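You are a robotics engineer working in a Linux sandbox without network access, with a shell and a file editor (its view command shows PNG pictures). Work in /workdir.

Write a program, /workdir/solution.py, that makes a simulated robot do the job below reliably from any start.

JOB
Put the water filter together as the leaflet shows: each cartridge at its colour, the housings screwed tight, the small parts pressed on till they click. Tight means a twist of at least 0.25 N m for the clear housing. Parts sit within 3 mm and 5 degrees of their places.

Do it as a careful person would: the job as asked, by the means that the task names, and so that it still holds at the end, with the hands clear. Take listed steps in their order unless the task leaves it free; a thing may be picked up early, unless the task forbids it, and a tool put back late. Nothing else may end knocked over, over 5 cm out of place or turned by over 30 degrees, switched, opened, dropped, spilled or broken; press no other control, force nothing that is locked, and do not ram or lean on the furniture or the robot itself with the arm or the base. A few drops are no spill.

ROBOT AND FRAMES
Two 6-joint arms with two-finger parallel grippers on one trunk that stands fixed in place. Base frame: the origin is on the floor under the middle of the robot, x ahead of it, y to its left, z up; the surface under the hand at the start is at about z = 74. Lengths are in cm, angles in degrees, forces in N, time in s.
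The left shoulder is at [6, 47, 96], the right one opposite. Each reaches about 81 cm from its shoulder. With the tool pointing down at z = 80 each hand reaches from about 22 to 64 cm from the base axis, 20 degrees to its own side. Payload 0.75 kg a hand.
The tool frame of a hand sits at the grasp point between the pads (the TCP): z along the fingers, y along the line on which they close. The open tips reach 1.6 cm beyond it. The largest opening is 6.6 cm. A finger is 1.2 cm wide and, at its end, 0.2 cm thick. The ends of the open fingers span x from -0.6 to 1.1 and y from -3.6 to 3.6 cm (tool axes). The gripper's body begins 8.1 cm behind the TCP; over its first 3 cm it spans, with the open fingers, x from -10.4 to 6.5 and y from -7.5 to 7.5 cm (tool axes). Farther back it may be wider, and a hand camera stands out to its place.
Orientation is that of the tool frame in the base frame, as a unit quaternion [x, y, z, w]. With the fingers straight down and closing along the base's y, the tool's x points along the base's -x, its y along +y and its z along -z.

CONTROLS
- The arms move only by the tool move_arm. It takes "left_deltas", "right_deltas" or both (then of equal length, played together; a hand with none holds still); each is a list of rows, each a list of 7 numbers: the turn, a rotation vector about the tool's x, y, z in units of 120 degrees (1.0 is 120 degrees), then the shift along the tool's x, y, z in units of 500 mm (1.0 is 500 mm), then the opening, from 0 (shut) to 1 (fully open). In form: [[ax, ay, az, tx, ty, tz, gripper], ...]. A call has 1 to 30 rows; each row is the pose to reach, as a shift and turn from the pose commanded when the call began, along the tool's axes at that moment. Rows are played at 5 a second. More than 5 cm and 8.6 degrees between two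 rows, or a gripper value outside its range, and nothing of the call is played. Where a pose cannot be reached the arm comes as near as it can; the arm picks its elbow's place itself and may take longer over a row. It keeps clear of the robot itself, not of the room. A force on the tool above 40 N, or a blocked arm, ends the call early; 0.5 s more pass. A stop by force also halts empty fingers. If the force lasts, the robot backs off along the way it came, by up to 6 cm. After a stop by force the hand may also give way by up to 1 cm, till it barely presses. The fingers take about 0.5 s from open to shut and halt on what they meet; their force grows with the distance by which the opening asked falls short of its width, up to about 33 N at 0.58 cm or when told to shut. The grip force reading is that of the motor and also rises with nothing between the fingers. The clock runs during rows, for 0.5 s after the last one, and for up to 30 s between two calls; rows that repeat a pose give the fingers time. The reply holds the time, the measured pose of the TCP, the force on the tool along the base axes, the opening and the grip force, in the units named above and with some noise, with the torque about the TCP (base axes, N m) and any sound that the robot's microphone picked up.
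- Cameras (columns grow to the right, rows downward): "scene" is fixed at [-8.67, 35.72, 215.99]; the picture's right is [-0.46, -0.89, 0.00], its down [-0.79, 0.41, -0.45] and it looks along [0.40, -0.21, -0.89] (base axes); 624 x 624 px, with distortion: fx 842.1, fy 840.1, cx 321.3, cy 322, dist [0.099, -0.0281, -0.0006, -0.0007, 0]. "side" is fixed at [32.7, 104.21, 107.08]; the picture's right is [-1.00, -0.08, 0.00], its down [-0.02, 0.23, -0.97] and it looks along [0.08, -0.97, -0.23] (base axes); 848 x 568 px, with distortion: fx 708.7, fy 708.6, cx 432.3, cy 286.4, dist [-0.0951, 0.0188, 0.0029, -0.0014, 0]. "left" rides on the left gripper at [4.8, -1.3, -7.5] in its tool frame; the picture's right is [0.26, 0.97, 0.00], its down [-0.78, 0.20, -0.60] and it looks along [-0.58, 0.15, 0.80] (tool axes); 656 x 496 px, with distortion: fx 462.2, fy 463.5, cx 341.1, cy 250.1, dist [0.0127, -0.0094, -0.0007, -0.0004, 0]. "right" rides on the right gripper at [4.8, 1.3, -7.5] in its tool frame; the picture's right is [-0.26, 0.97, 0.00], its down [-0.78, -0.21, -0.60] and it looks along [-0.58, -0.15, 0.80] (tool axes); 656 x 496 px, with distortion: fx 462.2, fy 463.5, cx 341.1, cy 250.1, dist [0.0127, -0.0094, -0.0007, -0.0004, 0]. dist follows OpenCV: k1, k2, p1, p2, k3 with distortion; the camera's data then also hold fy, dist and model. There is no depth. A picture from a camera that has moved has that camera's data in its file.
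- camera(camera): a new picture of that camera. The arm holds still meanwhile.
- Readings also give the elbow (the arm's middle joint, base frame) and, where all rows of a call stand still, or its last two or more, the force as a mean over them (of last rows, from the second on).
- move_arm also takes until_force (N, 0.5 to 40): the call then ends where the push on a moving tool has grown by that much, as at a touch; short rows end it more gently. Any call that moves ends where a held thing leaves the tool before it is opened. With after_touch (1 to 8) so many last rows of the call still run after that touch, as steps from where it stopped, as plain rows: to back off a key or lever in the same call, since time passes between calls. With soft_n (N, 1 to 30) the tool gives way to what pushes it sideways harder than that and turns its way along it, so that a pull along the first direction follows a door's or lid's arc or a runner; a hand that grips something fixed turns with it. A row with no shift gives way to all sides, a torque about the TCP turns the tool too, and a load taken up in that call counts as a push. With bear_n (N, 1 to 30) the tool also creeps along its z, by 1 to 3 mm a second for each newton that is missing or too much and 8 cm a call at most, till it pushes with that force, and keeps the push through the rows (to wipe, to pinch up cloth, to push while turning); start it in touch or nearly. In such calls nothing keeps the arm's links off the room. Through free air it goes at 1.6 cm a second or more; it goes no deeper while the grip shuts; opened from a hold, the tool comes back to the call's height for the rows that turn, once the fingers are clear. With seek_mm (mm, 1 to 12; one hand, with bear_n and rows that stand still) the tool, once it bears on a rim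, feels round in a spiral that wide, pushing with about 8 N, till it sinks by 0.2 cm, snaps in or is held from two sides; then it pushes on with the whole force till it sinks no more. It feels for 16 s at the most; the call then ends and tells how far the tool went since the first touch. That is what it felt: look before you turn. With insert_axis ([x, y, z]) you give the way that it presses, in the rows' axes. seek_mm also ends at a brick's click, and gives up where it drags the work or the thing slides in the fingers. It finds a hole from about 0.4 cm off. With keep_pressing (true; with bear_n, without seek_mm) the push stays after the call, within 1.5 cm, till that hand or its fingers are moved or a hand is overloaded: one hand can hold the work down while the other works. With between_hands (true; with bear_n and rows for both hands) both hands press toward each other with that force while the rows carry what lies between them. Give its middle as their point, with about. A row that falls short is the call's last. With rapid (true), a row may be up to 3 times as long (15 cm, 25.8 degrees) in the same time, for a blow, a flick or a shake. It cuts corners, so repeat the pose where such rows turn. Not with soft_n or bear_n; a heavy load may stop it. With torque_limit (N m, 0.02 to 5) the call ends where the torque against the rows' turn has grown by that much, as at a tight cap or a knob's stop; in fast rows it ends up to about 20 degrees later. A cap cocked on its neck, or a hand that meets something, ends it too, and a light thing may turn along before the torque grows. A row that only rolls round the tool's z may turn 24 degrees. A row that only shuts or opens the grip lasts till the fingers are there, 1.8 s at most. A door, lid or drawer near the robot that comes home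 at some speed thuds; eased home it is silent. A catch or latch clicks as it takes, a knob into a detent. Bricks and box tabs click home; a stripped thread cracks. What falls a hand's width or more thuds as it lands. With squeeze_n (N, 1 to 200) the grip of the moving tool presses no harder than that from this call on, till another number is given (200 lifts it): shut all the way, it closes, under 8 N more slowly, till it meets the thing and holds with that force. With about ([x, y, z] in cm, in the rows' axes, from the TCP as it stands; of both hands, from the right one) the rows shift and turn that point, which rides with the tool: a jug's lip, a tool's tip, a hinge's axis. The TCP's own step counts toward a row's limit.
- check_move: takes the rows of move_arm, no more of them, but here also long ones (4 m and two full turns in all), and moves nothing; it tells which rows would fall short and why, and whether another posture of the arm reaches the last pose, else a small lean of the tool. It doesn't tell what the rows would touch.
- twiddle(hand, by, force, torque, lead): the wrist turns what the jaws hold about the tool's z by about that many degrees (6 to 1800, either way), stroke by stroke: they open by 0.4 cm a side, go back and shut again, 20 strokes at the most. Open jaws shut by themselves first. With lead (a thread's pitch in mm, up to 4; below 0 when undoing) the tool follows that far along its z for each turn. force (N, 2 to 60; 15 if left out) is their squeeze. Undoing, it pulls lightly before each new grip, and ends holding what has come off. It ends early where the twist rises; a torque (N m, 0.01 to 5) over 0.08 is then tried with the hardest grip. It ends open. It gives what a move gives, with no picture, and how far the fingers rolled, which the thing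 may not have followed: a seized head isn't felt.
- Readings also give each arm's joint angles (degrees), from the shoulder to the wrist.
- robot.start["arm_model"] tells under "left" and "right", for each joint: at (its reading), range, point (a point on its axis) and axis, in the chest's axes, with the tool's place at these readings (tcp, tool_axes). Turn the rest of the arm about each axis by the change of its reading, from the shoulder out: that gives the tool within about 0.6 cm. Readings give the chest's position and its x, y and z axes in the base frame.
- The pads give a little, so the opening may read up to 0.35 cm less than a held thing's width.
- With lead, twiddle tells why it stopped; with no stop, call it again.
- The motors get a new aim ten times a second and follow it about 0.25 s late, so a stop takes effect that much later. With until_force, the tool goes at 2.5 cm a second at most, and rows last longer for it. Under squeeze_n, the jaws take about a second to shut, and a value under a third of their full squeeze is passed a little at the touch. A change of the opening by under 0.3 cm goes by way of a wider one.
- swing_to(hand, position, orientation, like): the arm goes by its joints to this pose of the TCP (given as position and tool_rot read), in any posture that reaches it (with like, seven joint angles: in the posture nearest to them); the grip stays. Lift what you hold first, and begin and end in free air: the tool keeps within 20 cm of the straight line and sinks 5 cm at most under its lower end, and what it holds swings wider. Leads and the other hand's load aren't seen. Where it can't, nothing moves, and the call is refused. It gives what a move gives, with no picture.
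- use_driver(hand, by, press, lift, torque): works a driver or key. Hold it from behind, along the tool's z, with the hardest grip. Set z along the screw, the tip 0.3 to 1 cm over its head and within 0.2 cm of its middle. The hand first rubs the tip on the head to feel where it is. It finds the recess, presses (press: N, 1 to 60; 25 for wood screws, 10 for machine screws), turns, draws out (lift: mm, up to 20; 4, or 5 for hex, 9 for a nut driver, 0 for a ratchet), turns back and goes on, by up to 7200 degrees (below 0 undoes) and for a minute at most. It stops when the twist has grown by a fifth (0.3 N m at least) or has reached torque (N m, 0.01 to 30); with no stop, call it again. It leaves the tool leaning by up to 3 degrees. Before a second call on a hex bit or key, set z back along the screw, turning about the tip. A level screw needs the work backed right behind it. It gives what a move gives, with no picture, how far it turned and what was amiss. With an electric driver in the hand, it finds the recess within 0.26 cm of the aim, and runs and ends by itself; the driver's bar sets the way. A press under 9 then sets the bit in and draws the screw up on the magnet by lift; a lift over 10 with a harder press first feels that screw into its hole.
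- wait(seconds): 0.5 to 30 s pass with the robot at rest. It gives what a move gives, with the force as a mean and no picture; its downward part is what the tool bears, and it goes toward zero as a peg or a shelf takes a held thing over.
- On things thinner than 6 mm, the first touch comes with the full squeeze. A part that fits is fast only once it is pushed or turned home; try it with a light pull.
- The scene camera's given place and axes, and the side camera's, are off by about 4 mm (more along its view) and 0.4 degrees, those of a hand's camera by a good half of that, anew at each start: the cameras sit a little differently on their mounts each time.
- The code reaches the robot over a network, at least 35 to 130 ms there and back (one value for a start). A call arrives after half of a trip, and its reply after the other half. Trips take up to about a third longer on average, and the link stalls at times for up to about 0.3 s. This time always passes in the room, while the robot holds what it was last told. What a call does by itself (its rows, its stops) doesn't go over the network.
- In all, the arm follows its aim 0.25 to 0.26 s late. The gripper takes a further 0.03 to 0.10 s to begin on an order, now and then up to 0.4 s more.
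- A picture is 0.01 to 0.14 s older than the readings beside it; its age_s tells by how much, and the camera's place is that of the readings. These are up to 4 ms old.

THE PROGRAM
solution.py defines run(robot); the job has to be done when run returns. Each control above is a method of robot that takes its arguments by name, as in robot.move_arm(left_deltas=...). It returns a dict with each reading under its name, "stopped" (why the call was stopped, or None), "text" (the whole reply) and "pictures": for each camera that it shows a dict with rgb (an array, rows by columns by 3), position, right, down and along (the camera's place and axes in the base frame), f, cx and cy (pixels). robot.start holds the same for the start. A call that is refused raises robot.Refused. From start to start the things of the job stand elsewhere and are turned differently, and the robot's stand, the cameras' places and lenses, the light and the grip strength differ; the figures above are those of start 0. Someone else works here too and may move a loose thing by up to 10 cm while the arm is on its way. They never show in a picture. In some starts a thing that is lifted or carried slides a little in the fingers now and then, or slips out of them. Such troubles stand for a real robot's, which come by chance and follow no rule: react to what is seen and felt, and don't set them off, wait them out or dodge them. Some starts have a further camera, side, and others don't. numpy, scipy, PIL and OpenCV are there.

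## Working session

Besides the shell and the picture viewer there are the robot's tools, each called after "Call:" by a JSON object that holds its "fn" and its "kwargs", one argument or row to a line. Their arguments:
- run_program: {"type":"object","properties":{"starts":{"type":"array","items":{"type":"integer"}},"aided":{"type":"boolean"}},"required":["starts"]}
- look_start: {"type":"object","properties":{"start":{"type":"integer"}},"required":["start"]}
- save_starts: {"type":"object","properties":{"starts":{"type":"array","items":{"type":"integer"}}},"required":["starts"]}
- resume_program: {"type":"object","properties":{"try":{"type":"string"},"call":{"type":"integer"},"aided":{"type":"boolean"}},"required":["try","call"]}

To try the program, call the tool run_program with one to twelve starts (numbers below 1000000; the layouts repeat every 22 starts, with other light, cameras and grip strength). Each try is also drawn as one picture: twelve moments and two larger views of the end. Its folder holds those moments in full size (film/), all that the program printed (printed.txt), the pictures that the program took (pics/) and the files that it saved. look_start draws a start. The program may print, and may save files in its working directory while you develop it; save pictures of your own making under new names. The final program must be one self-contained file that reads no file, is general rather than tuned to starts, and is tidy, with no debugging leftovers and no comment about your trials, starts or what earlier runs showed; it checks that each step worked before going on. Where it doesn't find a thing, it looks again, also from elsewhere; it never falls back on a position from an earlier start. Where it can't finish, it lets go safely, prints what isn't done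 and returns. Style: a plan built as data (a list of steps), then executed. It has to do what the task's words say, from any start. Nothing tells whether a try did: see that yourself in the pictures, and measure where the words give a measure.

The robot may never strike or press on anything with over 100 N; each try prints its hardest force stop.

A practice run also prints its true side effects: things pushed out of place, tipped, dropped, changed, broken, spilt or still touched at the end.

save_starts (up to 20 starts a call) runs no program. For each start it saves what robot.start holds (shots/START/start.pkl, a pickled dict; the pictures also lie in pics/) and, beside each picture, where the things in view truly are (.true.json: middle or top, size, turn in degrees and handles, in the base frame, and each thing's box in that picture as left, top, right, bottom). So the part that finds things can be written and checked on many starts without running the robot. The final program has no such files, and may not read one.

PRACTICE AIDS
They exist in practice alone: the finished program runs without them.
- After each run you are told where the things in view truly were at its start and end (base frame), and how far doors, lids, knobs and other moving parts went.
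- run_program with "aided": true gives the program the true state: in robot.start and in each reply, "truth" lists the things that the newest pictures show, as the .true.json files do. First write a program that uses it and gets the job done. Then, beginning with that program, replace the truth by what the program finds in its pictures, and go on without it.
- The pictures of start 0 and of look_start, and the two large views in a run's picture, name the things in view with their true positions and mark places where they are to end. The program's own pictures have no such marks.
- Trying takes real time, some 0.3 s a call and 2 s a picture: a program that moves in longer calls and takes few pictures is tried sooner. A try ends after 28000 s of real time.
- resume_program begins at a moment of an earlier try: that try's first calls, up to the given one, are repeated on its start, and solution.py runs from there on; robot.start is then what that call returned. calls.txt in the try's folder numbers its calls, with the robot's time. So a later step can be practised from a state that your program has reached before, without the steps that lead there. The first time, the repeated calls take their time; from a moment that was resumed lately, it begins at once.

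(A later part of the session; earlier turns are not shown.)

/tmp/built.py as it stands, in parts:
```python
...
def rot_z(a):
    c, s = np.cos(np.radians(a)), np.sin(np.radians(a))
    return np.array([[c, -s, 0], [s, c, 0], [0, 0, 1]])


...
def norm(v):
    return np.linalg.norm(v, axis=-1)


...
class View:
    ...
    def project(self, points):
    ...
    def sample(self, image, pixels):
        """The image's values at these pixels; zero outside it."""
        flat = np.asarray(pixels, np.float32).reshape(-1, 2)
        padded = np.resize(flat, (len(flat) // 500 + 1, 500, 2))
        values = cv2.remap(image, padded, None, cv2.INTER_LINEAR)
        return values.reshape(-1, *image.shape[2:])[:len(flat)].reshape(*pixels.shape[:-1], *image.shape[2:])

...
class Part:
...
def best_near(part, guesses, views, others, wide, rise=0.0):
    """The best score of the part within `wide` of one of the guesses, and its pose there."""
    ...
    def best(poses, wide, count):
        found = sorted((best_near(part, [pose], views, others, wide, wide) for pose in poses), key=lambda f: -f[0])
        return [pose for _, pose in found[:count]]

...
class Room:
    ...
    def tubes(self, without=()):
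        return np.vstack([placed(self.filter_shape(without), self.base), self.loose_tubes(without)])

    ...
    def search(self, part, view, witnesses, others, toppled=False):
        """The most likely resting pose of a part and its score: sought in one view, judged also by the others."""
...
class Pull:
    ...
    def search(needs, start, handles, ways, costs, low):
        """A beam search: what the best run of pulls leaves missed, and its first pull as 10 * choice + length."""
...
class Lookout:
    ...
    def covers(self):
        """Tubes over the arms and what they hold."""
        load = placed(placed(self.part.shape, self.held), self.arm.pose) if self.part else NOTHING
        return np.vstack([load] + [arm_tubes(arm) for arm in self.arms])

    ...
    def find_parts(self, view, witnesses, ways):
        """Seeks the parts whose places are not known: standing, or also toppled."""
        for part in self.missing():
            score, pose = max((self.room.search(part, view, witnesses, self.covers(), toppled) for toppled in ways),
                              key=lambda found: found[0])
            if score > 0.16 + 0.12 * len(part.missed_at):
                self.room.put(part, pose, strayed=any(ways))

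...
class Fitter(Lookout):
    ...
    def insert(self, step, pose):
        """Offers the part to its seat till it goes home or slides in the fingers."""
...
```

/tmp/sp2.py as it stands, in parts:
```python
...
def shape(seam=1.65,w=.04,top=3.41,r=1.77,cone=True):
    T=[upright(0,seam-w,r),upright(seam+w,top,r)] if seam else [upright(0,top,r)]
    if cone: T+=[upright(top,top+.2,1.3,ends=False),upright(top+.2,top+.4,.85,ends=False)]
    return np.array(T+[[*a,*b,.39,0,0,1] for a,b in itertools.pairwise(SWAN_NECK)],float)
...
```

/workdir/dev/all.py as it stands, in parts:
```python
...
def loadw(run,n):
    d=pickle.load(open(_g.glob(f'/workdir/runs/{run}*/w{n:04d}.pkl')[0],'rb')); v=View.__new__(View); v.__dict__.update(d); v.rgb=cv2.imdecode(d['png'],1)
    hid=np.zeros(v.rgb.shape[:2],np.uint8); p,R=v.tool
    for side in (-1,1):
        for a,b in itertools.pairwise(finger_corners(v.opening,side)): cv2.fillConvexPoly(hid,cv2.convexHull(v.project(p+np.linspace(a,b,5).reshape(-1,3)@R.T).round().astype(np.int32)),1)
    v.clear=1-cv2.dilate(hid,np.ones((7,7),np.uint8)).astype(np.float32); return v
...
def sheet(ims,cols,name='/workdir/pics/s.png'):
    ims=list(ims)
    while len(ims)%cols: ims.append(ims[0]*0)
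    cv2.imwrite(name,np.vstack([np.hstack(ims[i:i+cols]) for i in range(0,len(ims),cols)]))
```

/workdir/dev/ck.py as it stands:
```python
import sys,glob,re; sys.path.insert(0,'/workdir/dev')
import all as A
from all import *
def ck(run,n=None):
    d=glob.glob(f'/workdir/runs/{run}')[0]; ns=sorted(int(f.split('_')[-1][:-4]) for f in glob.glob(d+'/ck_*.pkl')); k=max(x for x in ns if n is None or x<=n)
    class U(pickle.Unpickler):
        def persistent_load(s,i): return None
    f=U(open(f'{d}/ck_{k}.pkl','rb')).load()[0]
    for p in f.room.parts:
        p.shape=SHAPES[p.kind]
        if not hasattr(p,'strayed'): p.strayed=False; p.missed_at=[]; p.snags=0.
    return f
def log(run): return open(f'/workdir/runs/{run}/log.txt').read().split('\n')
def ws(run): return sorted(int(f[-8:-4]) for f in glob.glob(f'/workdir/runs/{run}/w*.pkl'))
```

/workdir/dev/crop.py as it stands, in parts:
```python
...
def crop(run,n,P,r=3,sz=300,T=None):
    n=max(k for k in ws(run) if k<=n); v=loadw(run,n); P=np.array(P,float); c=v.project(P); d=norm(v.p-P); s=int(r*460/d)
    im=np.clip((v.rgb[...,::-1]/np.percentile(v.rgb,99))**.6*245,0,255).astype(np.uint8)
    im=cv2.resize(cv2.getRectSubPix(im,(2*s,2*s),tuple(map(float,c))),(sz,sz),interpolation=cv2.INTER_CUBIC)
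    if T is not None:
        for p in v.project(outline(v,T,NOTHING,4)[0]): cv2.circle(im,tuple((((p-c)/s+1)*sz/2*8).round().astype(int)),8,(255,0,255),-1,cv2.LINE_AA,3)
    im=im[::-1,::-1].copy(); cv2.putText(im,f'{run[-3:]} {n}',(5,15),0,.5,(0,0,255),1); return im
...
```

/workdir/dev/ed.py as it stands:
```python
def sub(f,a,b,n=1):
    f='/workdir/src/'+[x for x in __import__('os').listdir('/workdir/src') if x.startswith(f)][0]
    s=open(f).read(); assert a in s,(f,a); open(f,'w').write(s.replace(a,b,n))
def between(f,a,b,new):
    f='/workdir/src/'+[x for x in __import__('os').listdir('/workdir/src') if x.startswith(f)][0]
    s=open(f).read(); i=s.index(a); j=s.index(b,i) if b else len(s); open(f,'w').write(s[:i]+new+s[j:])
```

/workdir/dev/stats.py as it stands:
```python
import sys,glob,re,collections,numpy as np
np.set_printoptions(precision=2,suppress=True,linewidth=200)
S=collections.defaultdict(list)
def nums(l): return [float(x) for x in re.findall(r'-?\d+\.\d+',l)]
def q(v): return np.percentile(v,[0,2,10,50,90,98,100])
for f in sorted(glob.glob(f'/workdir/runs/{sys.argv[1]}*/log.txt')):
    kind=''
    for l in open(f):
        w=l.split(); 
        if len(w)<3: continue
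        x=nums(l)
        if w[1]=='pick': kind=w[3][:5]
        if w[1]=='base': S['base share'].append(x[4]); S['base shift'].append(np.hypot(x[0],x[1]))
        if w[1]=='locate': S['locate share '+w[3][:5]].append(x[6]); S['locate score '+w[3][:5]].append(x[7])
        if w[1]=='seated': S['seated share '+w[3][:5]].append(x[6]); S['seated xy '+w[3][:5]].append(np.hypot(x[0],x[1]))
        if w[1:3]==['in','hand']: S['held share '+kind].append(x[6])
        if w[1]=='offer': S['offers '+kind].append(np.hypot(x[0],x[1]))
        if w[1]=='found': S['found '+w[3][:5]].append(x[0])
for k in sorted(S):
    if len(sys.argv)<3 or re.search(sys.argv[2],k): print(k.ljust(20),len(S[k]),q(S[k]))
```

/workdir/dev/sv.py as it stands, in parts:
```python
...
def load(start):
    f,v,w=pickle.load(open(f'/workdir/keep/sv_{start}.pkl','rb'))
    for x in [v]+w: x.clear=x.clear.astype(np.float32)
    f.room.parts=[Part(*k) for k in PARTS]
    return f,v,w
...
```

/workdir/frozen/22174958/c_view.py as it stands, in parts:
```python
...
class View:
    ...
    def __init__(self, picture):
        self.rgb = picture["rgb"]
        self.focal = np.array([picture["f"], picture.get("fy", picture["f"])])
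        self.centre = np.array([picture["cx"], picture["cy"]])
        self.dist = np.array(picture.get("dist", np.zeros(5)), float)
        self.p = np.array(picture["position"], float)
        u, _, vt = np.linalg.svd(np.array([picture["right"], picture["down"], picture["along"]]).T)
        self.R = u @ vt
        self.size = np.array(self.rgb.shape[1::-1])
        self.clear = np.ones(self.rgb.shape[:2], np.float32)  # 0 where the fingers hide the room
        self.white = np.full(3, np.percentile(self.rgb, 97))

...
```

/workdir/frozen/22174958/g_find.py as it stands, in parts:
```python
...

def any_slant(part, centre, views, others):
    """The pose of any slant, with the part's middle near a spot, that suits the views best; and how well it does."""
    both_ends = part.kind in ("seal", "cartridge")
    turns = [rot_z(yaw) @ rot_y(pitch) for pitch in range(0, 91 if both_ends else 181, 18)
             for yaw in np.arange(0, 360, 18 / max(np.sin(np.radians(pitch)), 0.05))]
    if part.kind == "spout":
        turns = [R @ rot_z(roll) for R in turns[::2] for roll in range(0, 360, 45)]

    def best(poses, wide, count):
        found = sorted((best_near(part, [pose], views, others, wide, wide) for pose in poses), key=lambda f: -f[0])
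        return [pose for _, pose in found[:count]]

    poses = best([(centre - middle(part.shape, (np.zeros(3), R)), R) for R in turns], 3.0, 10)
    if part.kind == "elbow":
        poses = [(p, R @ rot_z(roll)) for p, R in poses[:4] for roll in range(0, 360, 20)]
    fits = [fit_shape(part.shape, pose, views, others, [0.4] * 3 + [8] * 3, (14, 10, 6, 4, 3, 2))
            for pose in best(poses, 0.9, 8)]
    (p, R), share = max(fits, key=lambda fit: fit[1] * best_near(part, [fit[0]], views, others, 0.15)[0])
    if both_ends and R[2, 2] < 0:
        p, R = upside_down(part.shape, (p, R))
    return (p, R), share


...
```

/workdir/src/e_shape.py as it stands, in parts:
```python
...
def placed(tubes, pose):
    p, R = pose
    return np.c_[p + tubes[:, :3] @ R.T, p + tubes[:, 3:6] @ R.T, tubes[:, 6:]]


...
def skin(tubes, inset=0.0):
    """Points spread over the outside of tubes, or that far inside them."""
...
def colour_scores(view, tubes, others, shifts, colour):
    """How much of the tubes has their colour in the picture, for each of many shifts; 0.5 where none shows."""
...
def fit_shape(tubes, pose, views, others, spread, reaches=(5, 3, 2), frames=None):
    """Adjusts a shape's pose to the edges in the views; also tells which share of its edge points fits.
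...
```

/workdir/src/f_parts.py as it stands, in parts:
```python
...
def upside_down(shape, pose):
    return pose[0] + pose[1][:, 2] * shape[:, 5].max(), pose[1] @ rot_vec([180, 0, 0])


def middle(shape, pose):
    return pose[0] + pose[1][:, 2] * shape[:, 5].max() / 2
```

```bash
cd /workdir && cat > /tmp/e2.py <<'E'
import sys; sys.path.insert(0,'/workdir/dev')
from ed import *
sub('g_','''def any_slant(''','''def fit_part(part, pose, views, others, spread, reaches):
    """As fit_shape does; an elbow is also spun round its axis to where its nozzle shows."""
    pose, share = fit_shape(part.shape, pose, views, others, spread, reaches)
    if part.kind != "elbow":
        return pose, share
    nozzle, spun = copy.copy(part), [(pose[0], pose[1] @ rot_z(spin)) for spin in range(0, 360, 5)]
    nozzle.shape = part.shape[-1:]
    spun = best_near(nozzle, spun, views, np.vstack([others, placed(part.shape[:-1], pose)]), 0.12)[1]
    return fit_shape(part.shape, (pose[0], spun[1]), views, others, spread, reaches[-3:])


def any_slant(''')
sub('g_','''    if part.kind == "elbow":
        poses = [(p, R @ rot_z(roll)) for p, R in poses[:4] for roll in range(0, 360, 20)]
    fits = [fit_shape(part.shape, pose, views, others, [0.4] * 3 + [8] * 3, (14, 10, 6, 4, 3, 2))
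            for pose in best(poses, 0.9, 8)]
''','''    fits = [fit_part(part, pose, views, others, [0.4] * 3 + [8] * 3, (14, 10, 6, 4, 3, 2))
            for pose in best(poses, 0.9, 8)]
''')
E
python /tmp/e2.py
cat > /tmp/t2.py <<'E'
from ck import *
run='030_start91'; W=ws(run); ims=[]
for n,P,truth in ((965,(36.37,2.39),'up'),(971,(36.37,2.39),'up'),(981,(36.37,2.39),'up'),(987,(36.37,2.39),'up'),(1005,(36.37,2.39),'up'),(1016,(36.37,2.39),'up'),(1022,(36.37,2.39),'up'),(1195,(37.45,-5.37),'down'),(1373,(27.5,-11.14),'down'),(1379,(27.5,-11.14),'down'),(1399,(27.5,-11.14),'down'),(1403,(27.5,-11.14),'down'),(1409,(27.5,-11.14),'down')):
    ns=[k for k in W if k<=n][-2:]; views=[loadw(run,k) for k in ns]
    f=ck(run,n); part=[p for p in f.room.parts if p.kind=='knob'][0]; others=f.room.tubes([part]); fl=f.room.floor
    out=[]
    for flip in (0,1):
        g=(np.r_[P,fl],np.eye(3))
        if flip: g=upside_down(part.shape,g)
        s,pose=best_near(part,[g],views,others,1.5)
        for spread in ([.3,.3,.14,.01,.01,.01],[.3,.3,.34,3,3,.01]):
            p2,share=fit_shape(part.shape,pose,views,others,spread,(10,6,4,3,2))
            out.append((round(s,2),round(share,2),round(best_near(part,[p2],views,others,.15)[0],2),round(middle(part.shape,p2)[2]-fl-1.235,2)))
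    print(n,truth,'UP',out[:2],'DOWN',out[2:], 'col',[round(float(colour_scores(v,placed(part.shape,pose),others,np.zeros((1,3)),COLOURS['black'])[0]),2) for v in views])
E
dev/py /tmp/t2.py | sed 's/np.float64//g; s/np.float32//g'
cat > /tmp/c.py <<'E'
from crop import *
ims=[crop('030_start91',n,P,2.6) for n,P in ((962,(36.4,2.4,75)),(965,(36.4,2.4,75)),(1022,(36.4,2.4,75)),(1027,(36.4,2.4,75)),(1193,(37.45,-5.37,75)),(1195,(37.45,-5.37,75)),(1371,(27.5,-11.14,75)),(1373,(27.5,-11.14,75)),(1377,(27.5,-11.14,75)),(1379,(27.5,-11.14,75)),(1384,(27.5,-11.14,75)),(1403,(27.5,-11.14,75)))]
sheet(ims,4)
E
dev/py /tmp/c.py
```

```text
965 up UP [((0.43), 0.7, (0.56), (0.26)), ((0.43), 0.7, (0.56), (0.26))] DOWN [((0.35), 0.52, (0.32), (-0.08)), ((0.35), 0.53, (0.33), (-0.09))] col [0.68, 0.54]
971 up UP [((0.42), 0.74, (0.59), (0.26)), ((0.42), 0.74, (0.59), (0.26))] DOWN [((0.36), 0.55, (0.35), (-0.06)), ((0.36), 0.55, (0.35), (-0.06))] col [0.64, 0.66]
981 up UP [((0.42), 0.76, (0.58), (0.24)), ((0.42), 0.77, (0.58), (0.25))] DOWN [((0.33), 0.56, (0.34), (-0.08)), ((0.33), 0.57, (0.33), (-0.08))] col [0.64, 0.58]
987 up UP [((0.4), 0.66, (0.55), (0.28)), ((0.4), 0.66, (0.56), (0.28))] DOWN [((0.31), 0.48, (0.3), (-0.05)), ((0.31), 0.48, (0.3), (-0.05))] col [0.58, 0.52]
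1005 up UP [((0.44), 0.75, (0.6), (0.24)), ((0.44), 0.75, (0.6), (0.24))] DOWN [((0.36), 0.55, (0.36), (-0.08)), ((0.36), 0.55, (0.36), (-0.08))] col [0.63, 0.67]
1016 up UP [((0.43), 0.71, (0.58), (0.27)), ((0.43), 0.69, (0.57), (0.27))] DOWN [((0.34), 0.51, (0.32), (-0.06)), ((0.34), 0.51, (0.32), (-0.07))] col [0.53, 0.67]
1022 up UP [((0.43), 0.76, (0.6), (0.25)), ((0.43), 0.75, (0.6), (0.25))] DOWN [((0.35), 0.56, (0.35), (-0.07)), ((0.35), 0.56, (0.34), (-0.07))] col [0.62, 0.64]
1195 down UP [((0.32), 0.32, (0.31), (0.01)), ((0.32), 0.32, (0.32), (0.16))] DOWN [((0.36), 0.64, (0.42), (0.2)), ((0.36), 0.67, (0.41), (0.21))] col [0.53, 0.68]
1373 down UP [((0.31), 0.3, (0.31), (0.14)), ((0.31), 0.34, (0.33), (0.28))] DOWN [((0.3), 0.73, (0.38), (0.33)), ((0.3), 0.73, (0.38), (0.33))] col [0.7, 0.33]
1379 down UP [((0.25), 0.22, (0.23), (-0.03)), ((0.25), 0.27, (0.26), (0.26))] DOWN [((0.27), 0.53, (0.25), (0.06)), ((0.27), 0.54, (0.25), (0.05))] col [0.44, 0.5]
1399 down UP [((0.26), 0.34, (0.31), (0.33)), ((0.26), 0.34, (0.31), (0.34))] DOWN [((0.27), 0.52, (0.27), (0.05)), ((0.27), 0.53, (0.27), (0.05))] col [0.47, 0.5]
1403 down UP [((0.24), 0.37, (0.29), (0.33)), ((0.24), 0.38, (0.29), (0.35))] DOWN [((0.25), 0.58, (0.26), (0.05)), ((0.25), 0.53, (0.27), (0.04))] col [0.5, 0.37]
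1409 down UP [((0.3), 0.29, (0.31), (0.11)), ((0.3), 0.37, (0.38), (0.6))] DOWN [((0.31), 0.73, (0.4), (0.32)), ((0.31), 0.75, (0.4), (0.33))] col [0.68, 0.38]
```

View /workdir/pics/s.png

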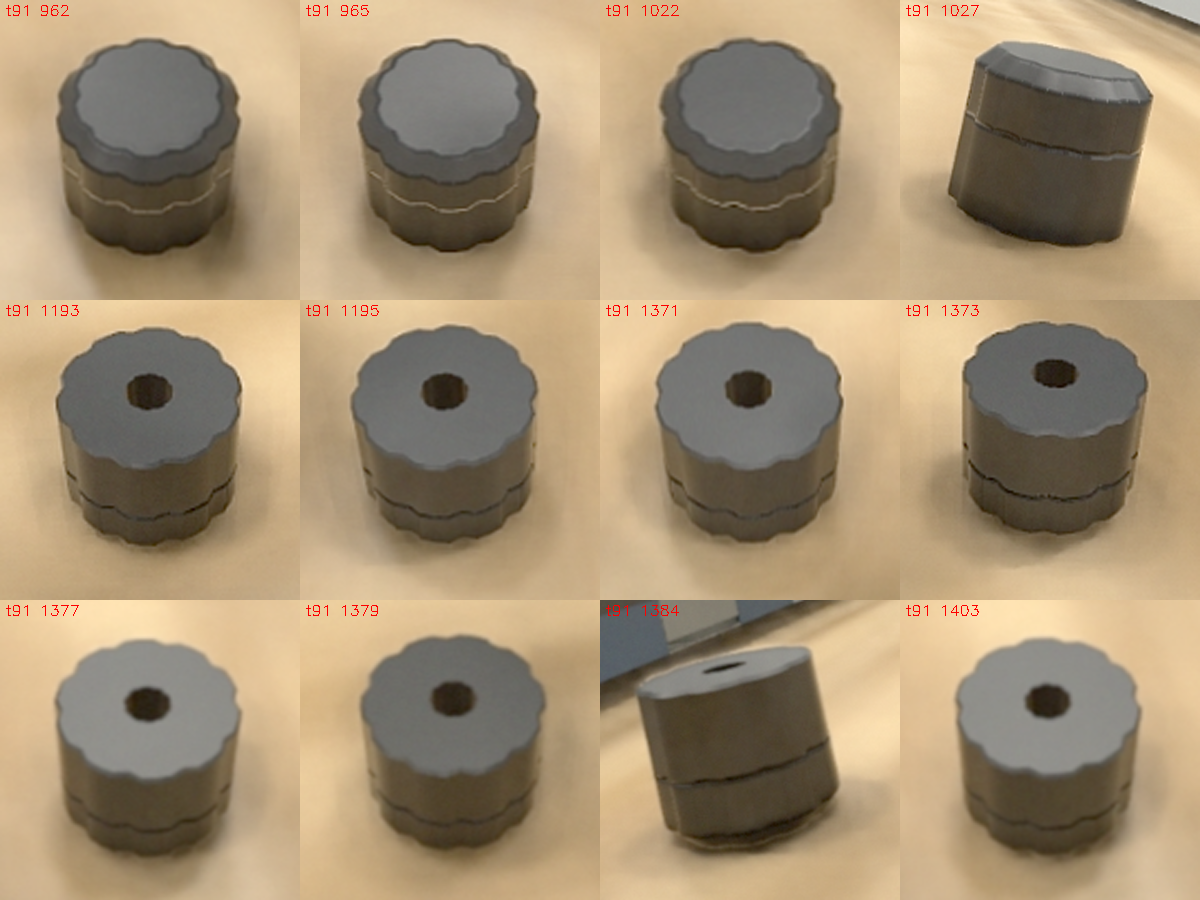

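```bash
cd /workdir && cat > /tmp/t3.py <<'E'
from ck import *
run='030_start91'
for n,P in ((1027,(36.38,2.41,74.05)),(1384,(27.45,-11.2,73.9)),(1373,(27.5,-11.14,74.1)),(1377,(27.5,-11.14,73.9)),(1403,(27.5,-11.14,73.9)),(965,(36.38,2.41,74.05))):
    v=loadw(run,n); T=placed(SHAPES['knob'],(np.array(P),np.eye(3))); pts=skin(T,.3); h=v.sample(v.hues,v.project(pts))
    print(n,np.percentile(h,[10,50,90],axis=0).T.tolist().__repr__()[:0],np.percentile(h,[10,50,90],axis=0).T.round(2).tolist())
E
dev/py /tmp/t3.py; grep -h -A12 "pick black" runs/030*/log.txt runs/029*/log.txt | grep "at grasp" | awk '{print $NF}' | sort -n | tr '\n' ' '; dev/py dev/stats.py 030 'score'
```

```text
1027  [[-0.03, 0.13, 0.17], [-0.28, -0.15, 0.09], [-1.88, -1.71, -0.74]]
1384  [[-0.02, 0.18, 0.22], [-0.44, -0.27, 0.08], [-1.88, -1.81, -0.85]]
1373  [[-0.06, -0.02, 0.19], [-0.3, 0.07, 0.12], [-1.86, -1.32, -1.26]]
1377  [[-0.04, -0.03, 0.22], [-0.37, 0.09, 0.11], [-1.81, -0.8, -0.78]]
1403  [[-0.04, -0.03, 0.21], [-0.33, 0.1, 0.11], [-1.81, -0.81, -0.79]]
965  [[-0.03, -0.02, 0.15], [-0.22, 0.09, 0.11], [-1.71, -1.01, -0.89]]
-2.90] -2.10] -1.50] -1.10] 0.29 0.31 0.40] 0.43 0.50] 0.50] 0.67 0.69 0.72 0.73 0.74 0.76 0.77 0.80 0.80] 0.81 0.83 0.83 0.86 0.88 0.90] 0.93 0.94 0.95 0.95 0.95 0.95 0.96 0.98 1.00 1.00 1.00 1.10] 1.10] 1.40] 1.40] 1.50] 1.60] 1.70] 1.80] 1.90] 2.30] locate score cartr   70 [0.54 0.57 0.69 0.83 0.88 0.92 0.93]
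locate score drain   22 [0.61 0.63 0.67 0.74 0.81 0.83 0.83]
locate score elbow   42 [0.47 0.48 0.5  0.61 0.73 0.76 0.76]
locate score end     64 [0.   0.12 0.69 0.78 0.83 0.85 0.87]
locate score housi   76 [0.42 0.44 0.52 0.67 0.77 0.8  0.82]
locate score knob    67 [0.07 0.08 0.27 0.39 0.56 0.6  0.63]
locate score seal    97 [0.48 0.67 0.74 0.85 0.93 0.95 1.  ]
locate score spout   32 [0.28 0.29 0.34 0.44 0.54 0.59 0.59]
```

```bash
cd /workdir && cat dev/sv.py; cat /tmp/ss.py; ls runs | tr '\n' ' '; ls runs/030_start90 | head -30; ls runs/030_start90/pics | head -50 | tr '\n' ' '
```

```text
# development only: the survey of a recorded run, up to the search for the parts
from rp import *
def peek(r):
    at=r.f.tell(); k,kw,o=pickle.load(r.f); r.f.seek(at); return k,kw,o
def tour(f,arm,poses):
    r=f.robot; views=[]; moved=False
    while True:
        k,kw,o=peek(r)
        if k=='move_arm' and arm.hand+'_deltas' in kw or k=='swing_to' and kw['hand']==arm.hand: arm.read(r.next(k)); moved=True
        elif k=='camera' and kw['camera']==arm.hand:
            v=f.cameras[arm].snap()
            if moved: views.append(v)
        else: return views
Lookout.tour=tour
class Stop(Exception): pass
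def surveyed(run):
    r=Replay(run); f=Fitter(r); old=Lookout.find_parts; got=[]
    def grab(s,view,wit,ways): got.extend([view,wit]); raise Stop
    Lookout.find_parts=grab
    try: f.survey()
    except Stop: pass
    Lookout.find_parts=old; f.robot=None
    for a in f.arms: a.robot=None
    for v in [got[0]]+got[1]:
        for k in ('tones','hues','tints','grain'): v.__dict__.pop(k,None)
        v.clear=v.clear.astype(np.uint8)
    return f,*got
def load(start):
    f,v,w=pickle.load(open(f'/workdir/keep/sv_{start}.pkl','rb'))
    for x in [v]+w: x.clear=x.clear.astype(np.float32)
    f.room.parts=[Part(*k) for k in PARTS]
    return f,v,w
if __name__=='__main__':
    for run in sys.argv[1:]: pickle.dump(surveyed(run),open(f'/workdir/keep/sv_{run.split("start")[1]}.pkl','wb'))
from sv import *
import sv
def truth(s,name):
    for c in ('scene','side','left','right'):
        for k in (s%22,s%22+22):
            try: d=json.load(open(f'/workdir/shots/{k}/pics/000_{c}.true.json'))
            except FileNotFoundError: continue
            for t in d['things']:
                if name in t['name']: return t
OLD=np.array([upright(0,3.41,1.77)]+[[*a,*b,.39,0,0,1] for a,b in itertools.pairwise(SWAN_NECK)],float)
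if __name__=='__main__':
  for s in map(int,sys.argv[1:]):
    f,v,w=load(s); room=f.room; sp=room.parts[-1]; A.note=lambda *a:0
    room.parts=room.parts[:-1]; f.find_parts(v,w,[False]); room.parts.append(sp); t=truth(s,'spout'); o=f'{s} true {t["centre"][:2]} {t["yaw"]}'
    for S in (SHAPES["spout"],):
        sp.shape=S; sp.missed_at=[]; o+=' ||'
        for k in range(2):
            sc,pose=room.search(sp,v,w,f.covers(),False)
            if pose is None: break
            o+=f' {sc:.2f} {"OK " if norm(pose[0][:2]+2.3*pose[1][:2,0]-t["centre"][:2])<2.5 else "bad"}'; sp.missed_at.append(pose[0])
    print(o,flush=True)
002_start1 004_start0 005_start0 006_start0 007_start3 008_start3 009_start25 009_start3 009_start47 010_start25 010_start3 011_start0 012_start1 012_start11 012_start2 012_start8 012_start9 013_start4 014_start4 015_start4 016_start4 017_start4 018_start4 019_start4 020_start4 021_start4 022_start4 023_start4 024_start1 024_start4 025_start1 025_start4 026_start1 027_start1 028_start44 028_start46 028_start50 028_start51 028_start52 028_start53 028_start54 028_start57 028_start59 028_start61 029_start67 029_start68 029_start69 029_start70 029_start71 029_start77 029_start78 029_start80 029_start82 029_start85 030_start104 030_start106 030_start108 030_start109 030_start90 030_start91 030_start92 030_start93 030_start97 030_start99 031_start90 calls.pkl
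calls.txt
ck_169.pkl
ck_44.pkl
film
film.png
log.txt
pics
printed.txt
solution.py
v0050_locate.jpg
v0054_locate.jpg
v0060_held.jpg
v0072_seated.jpg
v0074_seated.jpg
v0087_locate.jpg
v0091_locate.jpg
v0106_locate.jpg
v0111_locate.jpg
v0115_locate.jpg
v0127_locate.jpg
v0131_locate.jpg
v0141_held.jpg
w0046.pkl
w0048.pkl
w0050.pkl
w0054.pkl
w0057.pkl
w0060.pkl
w0063.pkl
000_left.json 000_left.png 000_right.json 000_right.png 000_scene.json 000_scene.png 000_side.json 000_side.png 003_scene.json 003_scene.png 005_left.json 005_left.png 008_left.json 008_left.png 010_left.json 010_left.png 012_left.json 012_left.png 015_left.json 015_left.png 017_left.json 017_left.png 020_left.json 020_left.png 022_left.json 022_left.png 025_left.json 025_left.png 030_right.json 030_right.png 032_right.json 032_right.png 034_right.json 034_right.png 037_right.json 037_right.png 039_right.json 039_right.png 042_right.json 042_right.png 044_right.json 044_right.png 046_right.json 046_right.png 049_right.json 049_right.png 053_scene.json 053_scene.png 056_left.json 056_left.png 
```

```bash
cd /workdir && dev/py dev/sv.py 030_start{90,91,92,93,97,99,104,106,108,109} 2>&1 | tail -3; cat > /tmp/t4.py <<'E'
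from sv import *
import sv
OLDC=COLOURS['black'].copy(); NEW=np.array([(-0.1, 0.17), (-0.26, 0.14), (-2.8, -0.9)]).T
for s in map(int,sys.argv[1:]):
    f,v,w=load(s); room=f.room; t=time.time()
    got=[]; A.note=lambda *a:got.append(a)
    f.find_parts(v,w,[False]); o=f'{s} '+' '.join(f'{a[1].split()[1][:4]}:{a[2]:.2f}' for a in got if a[1].split()[1] in('drain','elbow','knob','spout'))
    for name in ('black cartridge','black knob'):
        part=[p for p in room.parts if p.name==name][0]; P=part.pose; o+=' || '+name[6:10]
        for C in (OLDC,NEW):
            COLOURS['black']=C; part.missed_at=[]; part.pose=None; o+=' |'
            for k in range(2):
                sc,pose=room.search(part,v,w,f.covers(),False)
                if pose is None: break
                o+=f' {sc:.2f}{"*" if norm(pose[0]-P[0])<1 else ""}'; part.missed_at.append(pose[0])
        part.pose=P; COLOURS['black']=OLDC
    print(o,flush=True)
E
(dev/py /tmp/t4.py 44 46 50 51 52 53 54 57 59 61 67 68 69 70 71 > /tmp/o1 2>&1 &  dev/py /tmp/t4.py 77 78 80 82 85 90 91 92 93 97 99 104 106 108 109 > /tmp/o2 2>&1; wait; cat /tmp/o1 /tmp/o2)
```

```text
44 drai:0.45 elbo:0.63 knob:0.44 spou:0.29 || cart | 0.79* 0.14 | 0.85* 0.18 || knob | 0.44* | 0.48*
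46 drai:0.80 elbo:0.70 knob:0.56 spou:0.33 || cart | 0.82* 0.16 | 0.84* 0.20 || knob | 0.56* | 0.61*
50 drai:0.56 elbo:0.58 knob:0.68 spou:0.24 || cart | 0.76* 0.13 | 0.78* 0.14 || knob | 0.68* | 0.74*
51 drai:0.77 elbo:0.34 knob:0.69 spou:0.33 || cart | 0.83* | 0.82* 0.12 || knob | 0.69* 0.10 | 0.73* 0.20
52 drai:0.68 elbo:0.44 knob:0.66 spou:0.32 || cart | 0.76* 0.10 | 0.81* 0.15 || knob | 0.66* 0.15 | 0.72* 0.19
53 drai:0.56 elbo:0.62 knob:0.71 spou:0.25 || cart | 0.90* 0.15 | 0.91* 0.19 || knob | 0.71* | 0.78* 0.14
54 drai:0.51 elbo:0.58 knob:0.52 spou:0.30 || cart | 0.74* | 0.79* 0.10 || knob | 0.52* 0.10 | 0.58*
57 drai:0.55 elbo:0.41 knob:0.52 spou:0.37 || cart | 0.83* | 0.85* 0.16 || knob | 0.52* | 0.56* 0.15
59 drai:0.67 elbo:0.66 knob:0.66 spou:0.24 || cart | 0.84* 0.16 | 0.86* 0.19 || knob | 0.66* 0.17 | 0.71* 0.22
61 drai:0.67 elbo:0.46 knob:0.54 spou:0.27 || cart | 0.78* | 0.82* 0.10 || knob | 0.56* 0.14 | 0.61* 0.19
67 drai:0.70 elbo:0.59 knob:0.65 spou:0.30 || cart | 0.78* 0.14 | 0.81* 0.16 || knob | 0.65* | 0.70*
68 drai:0.78 elbo:0.65 knob:0.59 spou:0.33 || cart | 0.77* 0.10 | 0.81* 0.20 || knob | 0.59* 0.17 | 0.64* 0.22
69 drai:0.49 elbo:0.67 knob:0.66 spou:0.39 || cart | 0.80* 0.12 | 0.82* 0.14 || knob | 0.66* 0.18 | 0.76* 0.24
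70 drai:0.62 elbo:0.63 knob:0.46 spou:0.25 || cart | 0.50* 0.11 | 0.57* 0.12 || knob | 0.46* | 0.50*
71 drai:0.67 elbo:0.67 knob:0.65 spou:0.25 || cart | 0.76* 0.20 | 0.78* 0.26 || knob | 0.65* 0.13 | 0.76*
77 drai:0.76 elbo:0.55 knob:0.69 spou:0.27 || cart | 0.85* 0.27 | 0.87* 0.33 || knob | 0.69* 0.20 | 0.78* 0.24
78 drai:0.76 elbo:0.67 knob:0.60 spou:0.33 || cart | 0.73* 0.16 | 0.74* 0.21 || knob | 0.60* 0.19 | 0.62* 0.25
80 drai:0.75 elbo:0.42 knob:0.52 spou:0.35 || cart | 0.83* | 0.84* 0.15 || knob | 0.52* 0.11 | 0.56*
82 drai:0.37 elbo:0.41 knob:0.68 spou:0.19 || cart | 0.82* | 0.85* 0.13 || knob | 0.68* | 0.75*
85 drai:0.52 elbo:0.65 knob:0.66 spou:0.24 || cart | 0.86* 0.12 | 0.89* 0.16 || knob | 0.66* | 0.75*
90 drai:0.75 elbo:0.71 knob:0.58 spou:0.33 || cart | 0.85* 0.14 | 0.86* 0.17 || knob | 0.58* | 0.63* 0.12
91 drai:0.57 elbo:0.48 knob:0.71 spou:0.40 || cart | 0.86* | 0.90* || knob | 0.71* | 0.81*
92 drai:0.74 elbo:0.58 knob:0.48 spou:0.23 || cart | 0.52* 0.11 | 0.56* 0.13 || knob | 0.48* 0.21 | 0.54* 0.27
93 drai:0.64 elbo:0.63 knob:0.69 spou:0.22 || cart | 0.73* 0.13 | 0.77* 0.14 || knob | 0.69* 0.19 | 0.79* 0.25
97 drai:0.76 elbo:0.64 knob:0.71 spou:0.29 || cart | 0.86* | 0.87* || knob | 0.71* | 0.78*
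99 drai:0.81 elbo:0.60 knob:0.66 spou:0.29 || cart | 0.78* | 0.85* 0.20 || knob | 0.66* | 0.77* 0.12
104 drai:0.41 elbo:0.48 knob:0.68 spou:0.17 || cart | 0.84* 0.17 | 0.86* 0.20 || knob | 0.68* | 0.73* 0.14
106 drai:0.71 elbo:0.45 knob:0.52 spou:0.35 || cart | 0.80* 0.15 | 0.85* 0.18 || knob | 0.52* | 0.58*
108 drai:0.63 elbo:0.39 knob:0.69 spou:0.32 || cart | 0.90* 0.09 | 0.90* 0.11 || knob | 0.69* | 0.76*
109 drai:0.65 elbo:0.51 knob:0.67 spou:0.37 || cart | 0.73* 0.17 | 0.78* 0.22 || knob | 0.67* 0.21 | 0.78* 0.25
```

```bash
cd /workdir && grep -n "fit_part\|push_fit" src/*.py && cat runs/030_start90/log.txt | cut -c1-190 | sed -n 18,110p
```

```text
src/e_shape.py:11:def push_fit(high, outer, hole):
src/f_parts.py:22:    "drain cap": [*push_fit(1.98, 0.97, 0.42), upright(1.98, 2.16, 0.78)],
src/f_parts.py:23:    "elbow": [*push_fit(2.79, 1.17, 0.49), upright(2.79, 3.08, 0.9), [1.1, 0, 2.19, 2.4, 0, 2.19, 0.43, 0, 1, 1]],
src/f_parts.py:24:    "spout": [*push_fit(3.4, 1.8, 0.6), upright(3.4, 3.6, 1.3, ends=False), upright(3.6, 3.8, 0.85, ends=False)]
src/f_parts.py:26:    "knob": [*push_fit(2.15, 1.46, 0.36), upright(2.15, 2.47, 1.15)],
src/g_find.py:118:def fit_part(part, pose, views, others, spread, reaches):
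src/g_find.py:142:    fits = [fit_part(part, pose, views, others, [0.4] * 3 + [8] * 3, (14, 10, 6, 4, 3, 2))
== checkpoint 44 t=58.7 real=86 ('seal', 'red', (-12.0, 2.5), 0) mem=335 cpu=12
  44 early ()
== checkpoint 44 t=58.7 real=89 ('seal', 'red', (-12.0, 2.5), 0) mem=335 cpu=15
  44 pick red seal [52.15 43.63 75.67] left 0.19 55 250 7.37 True
  48 base [-0.02 0.00 0.10] -0.27 0.74
  50 locate red seal [-0.09 0.18 -0.07] [-0.00 0.00 0.00] 0.70 0.83 1.00
  54 locate red seal [0.08 -0.01 -0.05] [0.00 -0.00 0.00] 0.79 0.75 1.00
  57 at grasp [-0.09 -0.04 -0.03] [-0.62 0.46 0.21] [5.80 1.40 -1.90] 0.98
  58 closed 5.78 5.86 [-0.09 -0.03 -0.05] [-0.54 0.45 0.16]
  60 in hand [-0.17 0.03 -0.11] [-5.61 0.99 0.82] 0.80 1
  60 next stop 4.21 [58.26 -3.36 77.77] True
   [64 t=111.4] stopped in row 2 (left hand): the held thing left the tool; the commanded pose is now the measured one
  64 TROUBLE the arm was stopped
  74 base [-0.08 0.01 0.03] 0.02 0.68
  74 seated red seal [-0.10 -0.02 1.02] [0.05 2.77 0.00] 0.56 0.29
  74 TROUBLE the red seal sits amiss
  79 pick red seal [58.20 -3.45 78.82] right 0.19 34 310 2.64 True
  83 base [0.04 -0.10 -0.07] 0.42 0.72
  87 locate red seal [-0.42 -0.21 0.06] [1.27 -3.72 0.00] 0.46 0.48 0.93
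  91 locate red seal [-0.36 -0.28 -0.04] [1.07 -3.75 0.00] 0.43 0.50 0.79
  96 at grasp [0.02 -0.93 -1.31] [0.41 2.33 -2.35] [0.20 3.40 15.60] 0.79
  97 closed 0.00 5.86 [0.60 -1.53 -1.14] [-0.95 1.18 -1.27]
  97 TROUBLE the fingers did not close well on the red seal
 102 found clear housing 0.53 ([49.82 -17.80 76.94] [-0.50 0.87 0.00] 120.00)
 102 found blue end cap 0.70 ([40.95 -17.13 74.38] [-0.48 -0.28 0.83] -150.00)
 102 pick red seal [57.42 -3.95 78.85] right 0.19 26 310 2.06 True
 106 any slant 0.71
 106 locate red seal [0.98 0.45 -1.14] [6.04 5.00 -91.75] 0.71 0.88 0.64
 107 pick red seal [58.40 -3.50 77.71] right 0.19 34 40 3.08 True
 111 locate red seal [-0.01 0.01 -0.00] [0.17 0.32 -0.00] 0.79 0.95 0.68
 115 locate red seal [0.00 0.01 -0.01] [0.78 -0.68 -0.00] 0.80 0.86 0.68
   [117 t=200.6] stops so far: 1, the hardest at 40 N | stopped in row 5 (right hand): the force on the tool passed its limit at 40 N (the readings are from after the stop); the commanded po
 117 TROUBLE the arm was stopped
   [118 t=201.6] stops so far: 1, the hardest at 40 N
   [119 t=202.4] stops so far: 1, the hardest at 40 N
   [120 t=203.8] stops so far: 1, the hardest at 40 N
   [121 t=208.9] stops so far: 1, the hardest at 40 N
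   [122 t=209.8] stops so far: 1, the hardest at 40 N
 123 pick red seal [58.39 -3.47 77.69] right 0.19 41 50 3.53 True
   [124 t=215.2] stops so far: 1, the hardest at 40 N
   [126 t=217.6] stops so far: 1, the hardest at 40 N
 127 locate red seal [0.08 0.02 0.02] [-0.93 0.09 -0.00] 0.74 0.93 0.68
   [129 t=219.1] stops so far: 1, the hardest at 40 N
   [130 t=222.6] stops so far: 1, the hardest at 40 N
 131 locate red seal [0.00 0.00 -0.02] [0.62 -0.38 0.00] 0.72 0.85 0.61
   [132 t=223.8] stops so far: 1, the hardest at 40 N
   [133 t=225.7] stops so far: 1, the hardest at 40 N
   [134 t=226.7] stops so far: 1, the hardest at 40 N
   [135 t=227.7] stops so far: 1, the hardest at 40 N
 136 at grasp [-0.12 -0.09 -0.11] [-0.51 0.23 0.01] [0.60 -2.10 6.00] 1.00
   [137 t=229.4] stops so far: 1, the hardest at 40 N
 137 closed 5.80 5.86 [-0.06 -0.11 -0.09] [-0.50 -0.06 0.70]
   [138 t=231.1] stops so far: 1, the hardest at 40 N
   [140 t=233.0] stops so far: 1, the hardest at 40 N
 141 in hand [-0.36 -0.02 0.27] [4.65 22.84 0.56] 0.77 2
 141 TROUBLE there is no place for the red seal
   [142 t=236.3] stops so far: 1, the hardest at 40 N
   [143 t=237.5] stops so far: 1, the hardest at 40 N
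   [144 t=242.7] stops so far: 1, the hardest at 40 N
 145 TROUBLE there is no place for the red seal
   [146 t=243.8] stops so far: 1, the hardest at 40 N
   [147 t=245.0] stops so far: 1, the hardest at 40 N
   [148 t=246.1] stops so far: 1, the hardest at 40 N
 149 TROUBLE there is no place for the red seal
   [150 t=247.4] stops so far: 1, the hardest at 40 N
   [151 t=248.7] stops so far: 1, the hardest at 40 N
   [152 t=249.7] stops so far: 1, the hardest at 40 N
 153 TROUBLE there is no place for the red seal
   [154 t=250.8] stops so far: 1, the hardest at 40 N
   [155 t=252.1] stops so far: 1, the hardest at 40 N
   [156 t=253.1] stops so far: 1, the hardest at 40 N
 157 TROUBLE there is no place for the red seal
   [158 t=254.2] stops so far: 1, the hardest at 40 N
   [159 t=255.4] stops so far: 1, the hardest at 40 N
   [160 t=256.5] stops so far: 1, the hardest at 40 N
 161 TROUBLE there is no place for the red seal
   [162 t=257.6] stops so far: 1, the hardest at 40 N
   [163 t=258.9] stops so far: 1, the hardest at 40 N
   [164 t=259.9] stops so far: 1, the hardest at 40 N
 165 TROUBLE there is no place for the red seal
   [166 t=261.1] stops so far: 1, the hardest at 40 N
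   [167 t=262.4] stops so far: 1, the hardest at 40 N
   [168 t=263.4] stops so far: 1, the hardest at 40 N
 169 TROUBLE there is no place for the red seal
== checkpoint 169 t=263.4 real=348 None mem=335 cpu=45
   [170 t=264.6] stops so far: 1, the hardest at 40 N
   [171 t=265.8] stops so far: 1, the hardest at 40 N
 171 TROUBLE there is no place for the red seal
   [172 t=266.9] stops so far: 1, the hardest at 40 N
   [173 t=268.2] stops so far: 1, the hardest at 40 N
   [174 t=269.4] stops so far: 1, the hardest at 40 N
   [176 t=270.4] stops so far: 1, the hardest at 40 N
   [177 t=271.7] stops so far: 1, the hardest at 40 N
```

```bash
cd /workdir && dev/py dev/stats.py 030 'share|shift|xy'; for r in runs/030_start* runs/029_start*; do echo -n "$r: "; grep -E "^ *[0-9]+ base " $r/log.txt | awk '{print $NF}' | tail -22 | tr '\n' ' '; echo; done; cat > /tmp/t5.py <<'E'
from ck import *
B=[]
for d in sorted(glob.glob('runs/030_start*')):
    for fn in glob.glob(d+'/ck_*.pkl'):
        f=ck(d[5:],int(fn.split('_')[-1][:-4])); B+=[a.bias for a in f.arms if a.bias.any()]
B=np.array(B); print(len(B)); print(np.percentile(B,[0,1,5,50,95,99,100],axis=0))
E
dev/py /tmp/t5.py
```

```text
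base share           278 [0.34 0.44 0.51 0.64 0.75 0.81 0.83]
base shift           278 [0.   0.01 0.01 0.04 0.13 0.49 1.16]
held share cartr     97 [0.48 0.57 0.61 0.71 0.8  0.84 0.88]
held share drain     26 [0.51 0.52 0.54 0.59 0.73 0.78 0.78]
held share elbow     31 [0.42 0.45 0.49 0.54 0.61 0.62 0.62]
held share end       85 [0.48 0.5  0.51 0.59 0.67 0.69 0.71]
held share housi     103 [0.36 0.38 0.44 0.54 0.63 0.66 0.67]
held share knob      60 [0.3  0.3  0.31 0.46 0.61 0.63 0.65]
held share seal      114 [0.29 0.36 0.42 0.75 0.8  0.88 0.89]
held share spout     53 [0.4  0.43 0.46 0.58 0.69 0.72 0.73]
locate share cartr   70 [0.39 0.47 0.59 0.74 0.85 0.87 0.9 ]
locate share drain   22 [0.41 0.43 0.55 0.63 0.69 0.72 0.74]
locate share elbow   42 [0.47 0.49 0.53 0.6  0.7  0.72 0.73]
locate share end     64 [0.27 0.29 0.61 0.7  0.83 0.86 0.9 ]
locate share housi   76 [0.54 0.55 0.59 0.69 0.74 0.76 0.77]
locate share knob    67 [0.23 0.32 0.47 0.61 0.76 0.78 0.78]
locate share seal    97 [0.17 0.46 0.66 0.78 0.89 0.91 0.92]
locate share spout   32 [0.48 0.49 0.5  0.53 0.57 0.61 0.63]
seated share cartr   27 [0.52 0.6  0.7  0.8  0.87 0.88 0.89]
seated share drain   9 [0.54 0.54 0.56 0.64 0.66 0.67 0.67]
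seated share elbow   9 [0.57 0.57 0.59 0.68 0.69 0.71 0.71]
seated share end     27 [0.6  0.66 0.72 0.85 0.9  0.92 0.93]
seated share housi   107 [0.45 0.47 0.57 0.64 0.7  0.74 0.76]
seated share knob    9 [0.53 0.53 0.54 0.6  0.66 0.68 0.68]
seated share seal    28 [0.56 0.57 0.68 0.73 0.77 0.78 0.8 ]
seated share spout   9 [0.54 0.54 0.55 0.58 0.61 0.61 0.61]
seated xy cartr      27 [0.   0.01 0.02 0.04 0.09 0.11 0.11]
seated xy drain      9 [0.01 0.01 0.02 0.05 0.06 0.06 0.06]
seated xy elbow      9 [0.02 0.02 0.03 0.05 0.09 0.1  0.1 ]
seated xy end        27 [0.02 0.02 0.03 0.1  0.16 0.18 0.19]
seated xy housi      107 [0.   0.01 0.02 0.04 0.1  0.17 0.3 ]
seated xy knob       9 [0.01 0.01 0.03 0.04 0.07 0.07 0.07]
seated xy seal       28 [0.01 0.01 0.02 0.06 0.09 0.15 0.2 ]
seated xy spout      9 [0.01 0.02 0.03 0.06 0.1  0.16 0.18]
runs/030_start104: 0.83 0.83 0.81 0.76 0.68 0.81 0.78 0.76 0.74 0.73 0.65 0.59 0.55 0.57 0.67 0.63 0.56 0.56 0.66 0.67 0.66 0.50 
runs/030_start106: 0.69 0.68 0.74 0.75 0.67 0.69 0.67 0.71 0.60 0.58 0.55 0.56 0.58 0.50 0.52 0.52 0.64 0.65 0.56 0.58 0.66 0.56 
runs/030_start108: 0.60 0.71 0.73 0.78 0.80 0.67 0.73 0.49 0.65 0.67 0.56 0.52 0.51 0.59 0.56 0.52 0.55 0.54 0.64 0.60 0.70 0.60 
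runs/030_start109: 0.80 0.76 0.72 0.77 0.75 0.70 0.68 0.68 0.71 0.58 0.59 0.55 0.52 0.59 0.61 0.61 0.58 0.58 0.70 0.69 0.65 0.66 
runs/030_start90: 0.74 0.68 0.72 
runs/030_start91: 0.73 0.75 0.69 0.70 0.65 0.62 0.70 0.67 0.67 0.64 0.62 0.65 0.62 0.60 0.64 0.62 0.51 0.54 0.62 0.64 0.62 0.58 
runs/030_start92: 0.63 0.65 0.73 0.69 0.69 0.63 0.62 0.56 0.62 0.49 0.47 0.50 0.47 0.49 0.48 0.52 0.50 0.48 0.56 0.64 0.63 0.65 
runs/030_start93: 0.73 0.67 0.66 0.65 0.61 0.55 0.51 0.53 0.54 0.55 0.57 0.51 0.50 0.50 0.66 0.54 0.54 0.60 0.60 0.45 0.62 0.47 
runs/030_start97: 0.58 0.67 0.59 0.68 0.71 0.66 0.65 0.67 0.59 0.59 0.53 0.54 0.57 0.58 0.56 0.57 0.63 0.62 0.64 0.66 0.65 0.47 
runs/030_start99: 0.64 0.60 0.61 0.63 0.60 0.61 0.57 0.42 0.43 0.46 0.45 0.44 0.44 0.42 0.34 0.44 0.42 0.51 0.51 0.69 0.50 0.49 
runs/029_start67: 0.84 0.83 0.68 0.72 0.65 0.65 0.63 0.59 0.54 0.51 0.53 0.60 0.58 0.56 0.56 0.61 0.57 0.60 0.57 0.58 0.52 0.48 
runs/029_start68: 0.65 0.60 0.61 0.59 0.61 0.66 0.62 0.62 0.59 0.60 0.59 0.57 0.58 0.60 0.59 0.56 0.58 0.59 0.59 0.50 0.60 0.52 
runs/029_start69: 0.66 0.71 0.65 0.65 0.67 0.65 0.63 0.63 0.54 0.55 0.53 0.54 0.53 0.46 0.43 0.48 0.44 0.61 0.64 0.47 0.60 0.56 
runs/029_start70: 0.70 
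runs/029_start71: 0.64 0.67 0.62 0.70 0.66 0.68 0.73 0.72 0.69 0.65 0.67 0.60 0.72 0.61 0.51 0.52 0.52 0.52 0.47 0.46 0.46 0.46 
runs/029_start77: 0.67 0.69 0.60 0.65 0.76 0.74 0.75 0.79 0.64 0.69 0.68 0.70 0.67 0.66 0.68 0.62 0.61 0.61 0.62 0.63 0.60 0.66 
runs/029_start78: 0.73 0.64 0.78 0.76 0.74 0.71 0.62 0.58 0.73 0.65 0.67 0.68 0.62 0.58 0.57 0.56 0.57 0.60 0.66 0.64 0.64 0.64 
runs/029_start80: 0.66 0.66 0.66 0.71 0.66 0.60 0.62 0.59 0.53 0.46 0.45 0.51 0.50 0.49 0.46 0.50 0.62 0.61 0.55 0.53 0.50 0.43 
runs/029_start82: 0.76 0.77 0.78 0.72 0.74 0.70 0.68 0.79 0.69 0.67 0.74 0.81 0.80 0.77 0.77 
runs/029_start85: 0.66 0.69 0.74 0.76 0.80 0.65 0.66 0.68 0.67 0.62 0.62 0.59 0.60 0.55 0.51 0.59 0.59 0.60 0.61 0.57 0.61 0.65 
208
[[-0.23 -0.61 -1.84 -0.97 -0.57 -0.92]
 [-0.18 -0.61 -0.83 -0.62 -0.48 -0.51]
 [-0.1  -0.4  -0.49 -0.29 -0.4  -0.3 ]
 [ 0.    0.02 -0.    0.02  0.06 -0.04]
 [ 0.1   0.27  0.61  0.4   0.36  0.38]
 [ 0.15  0.38  1.04  0.69  0.56  0.56]
 [ 0.23  0.7   1.04  0.77  0.88  1.02]]
```

```bash
cd /workdir && grep -H "at grasp" runs/0{28,29,30}*/log.txt | python -c "
import sys,re,numpy as np
R=[]
for l in sys.stdin:
    x=np.array(re.findall(r'-?\d+\.\d+',l.split('at grasp')[1]),float); R.append((np.hypot(x[0],x[1]),x[2],np.linalg.norm(x[3:6]),l.strip()))
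for k in range(3):
    print(np.percentile([r[k] for r in R],[0,1,5,50,95,99,100]).round(2))
for r in sorted(R,key=lambda r:-np.hypot(r[0],r[1]))[:14]: print(r[3])
"; sed -n 1,400p runs/030_start99/log.txt | grep -n "" | sed -n '/spout.*checkpoint\|checkpoint.*spout/,$p' | cut -c1-170 | head -90
```

```text
[0.   0.01 0.03 0.09 0.16 0.35 0.93]
[-1.31 -0.17 -0.11 -0.    0.12  0.22  0.49]
[0.05 0.07 0.12 0.3  0.7  0.89 3.33]
runs/030_start90/log.txt:  96 at grasp [0.02 -0.93 -1.31] [0.41 2.33 -2.35] [0.20 3.40 15.60] 0.79
runs/029_start70/log.txt: 130 at grasp [0.45 -0.00 0.49] [0.92 -0.66 0.61] [-4.00 0.20 2.70]
runs/029_start70/log.txt:  73 at grasp [-0.03 0.40 0.42] [0.52 -0.27 0.76] [7.00 -0.50 2.70]
runs/029_start70/log.txt: 175 at grasp [0.26 -0.42 -0.09] [-0.11 -0.01 0.31] [0.90 0.80 9.80]
runs/029_start70/log.txt: 100 at grasp [-0.11 0.25 0.42] [0.15 -0.02 -0.02] [8.10 1.70 0.00]
runs/029_start77/log.txt: 257 at grasp [-0.34 -0.27 -0.08] [-0.31 0.44 -0.93] [4.50 2.90 12.80]
runs/029_start77/log.txt: 682 at grasp [0.23 -0.16 0.31] [-0.28 -0.28 -0.07] [0.90 -1.30 -0.30]
runs/029_start82/log.txt: 504 at grasp [-0.35 -0.06 -0.22] [-0.48 0.54 -0.03] [0.40 -1.20 12.80]
runs/029_start82/log.txt: 480 at grasp [-0.34 0.22 -0.07] [0.17 0.19 0.36] [1.40 -1.20 8.60]
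runs/029_start78/log.txt: 408 at grasp [0.11 -0.00 0.35] [-0.38 -0.01 0.08] [1.90 -2.20 -2.40]
runs/029_start69/log.txt: 783 at grasp [0.10 -0.19 -0.29] [-0.09 0.17 -0.28] [-1.70 0.90 0.90]
runs/028_start51/log.txt:  79 at grasp [-0.31 0.06 -0.15] [-0.11 0.31 0.52] [5.00 3.30 11.80]
runs/030_start91/log.txt:1536 at grasp [0.10 0.22 0.22] [0.23 -0.35 0.15] [-1.00 -2.70 0.20] 0.67
runs/029_start77/log.txt: 222 at grasp [-0.28 -0.14 -0.08] [0.02 0.46 -0.41] [2.10 0.50 8.00]
```

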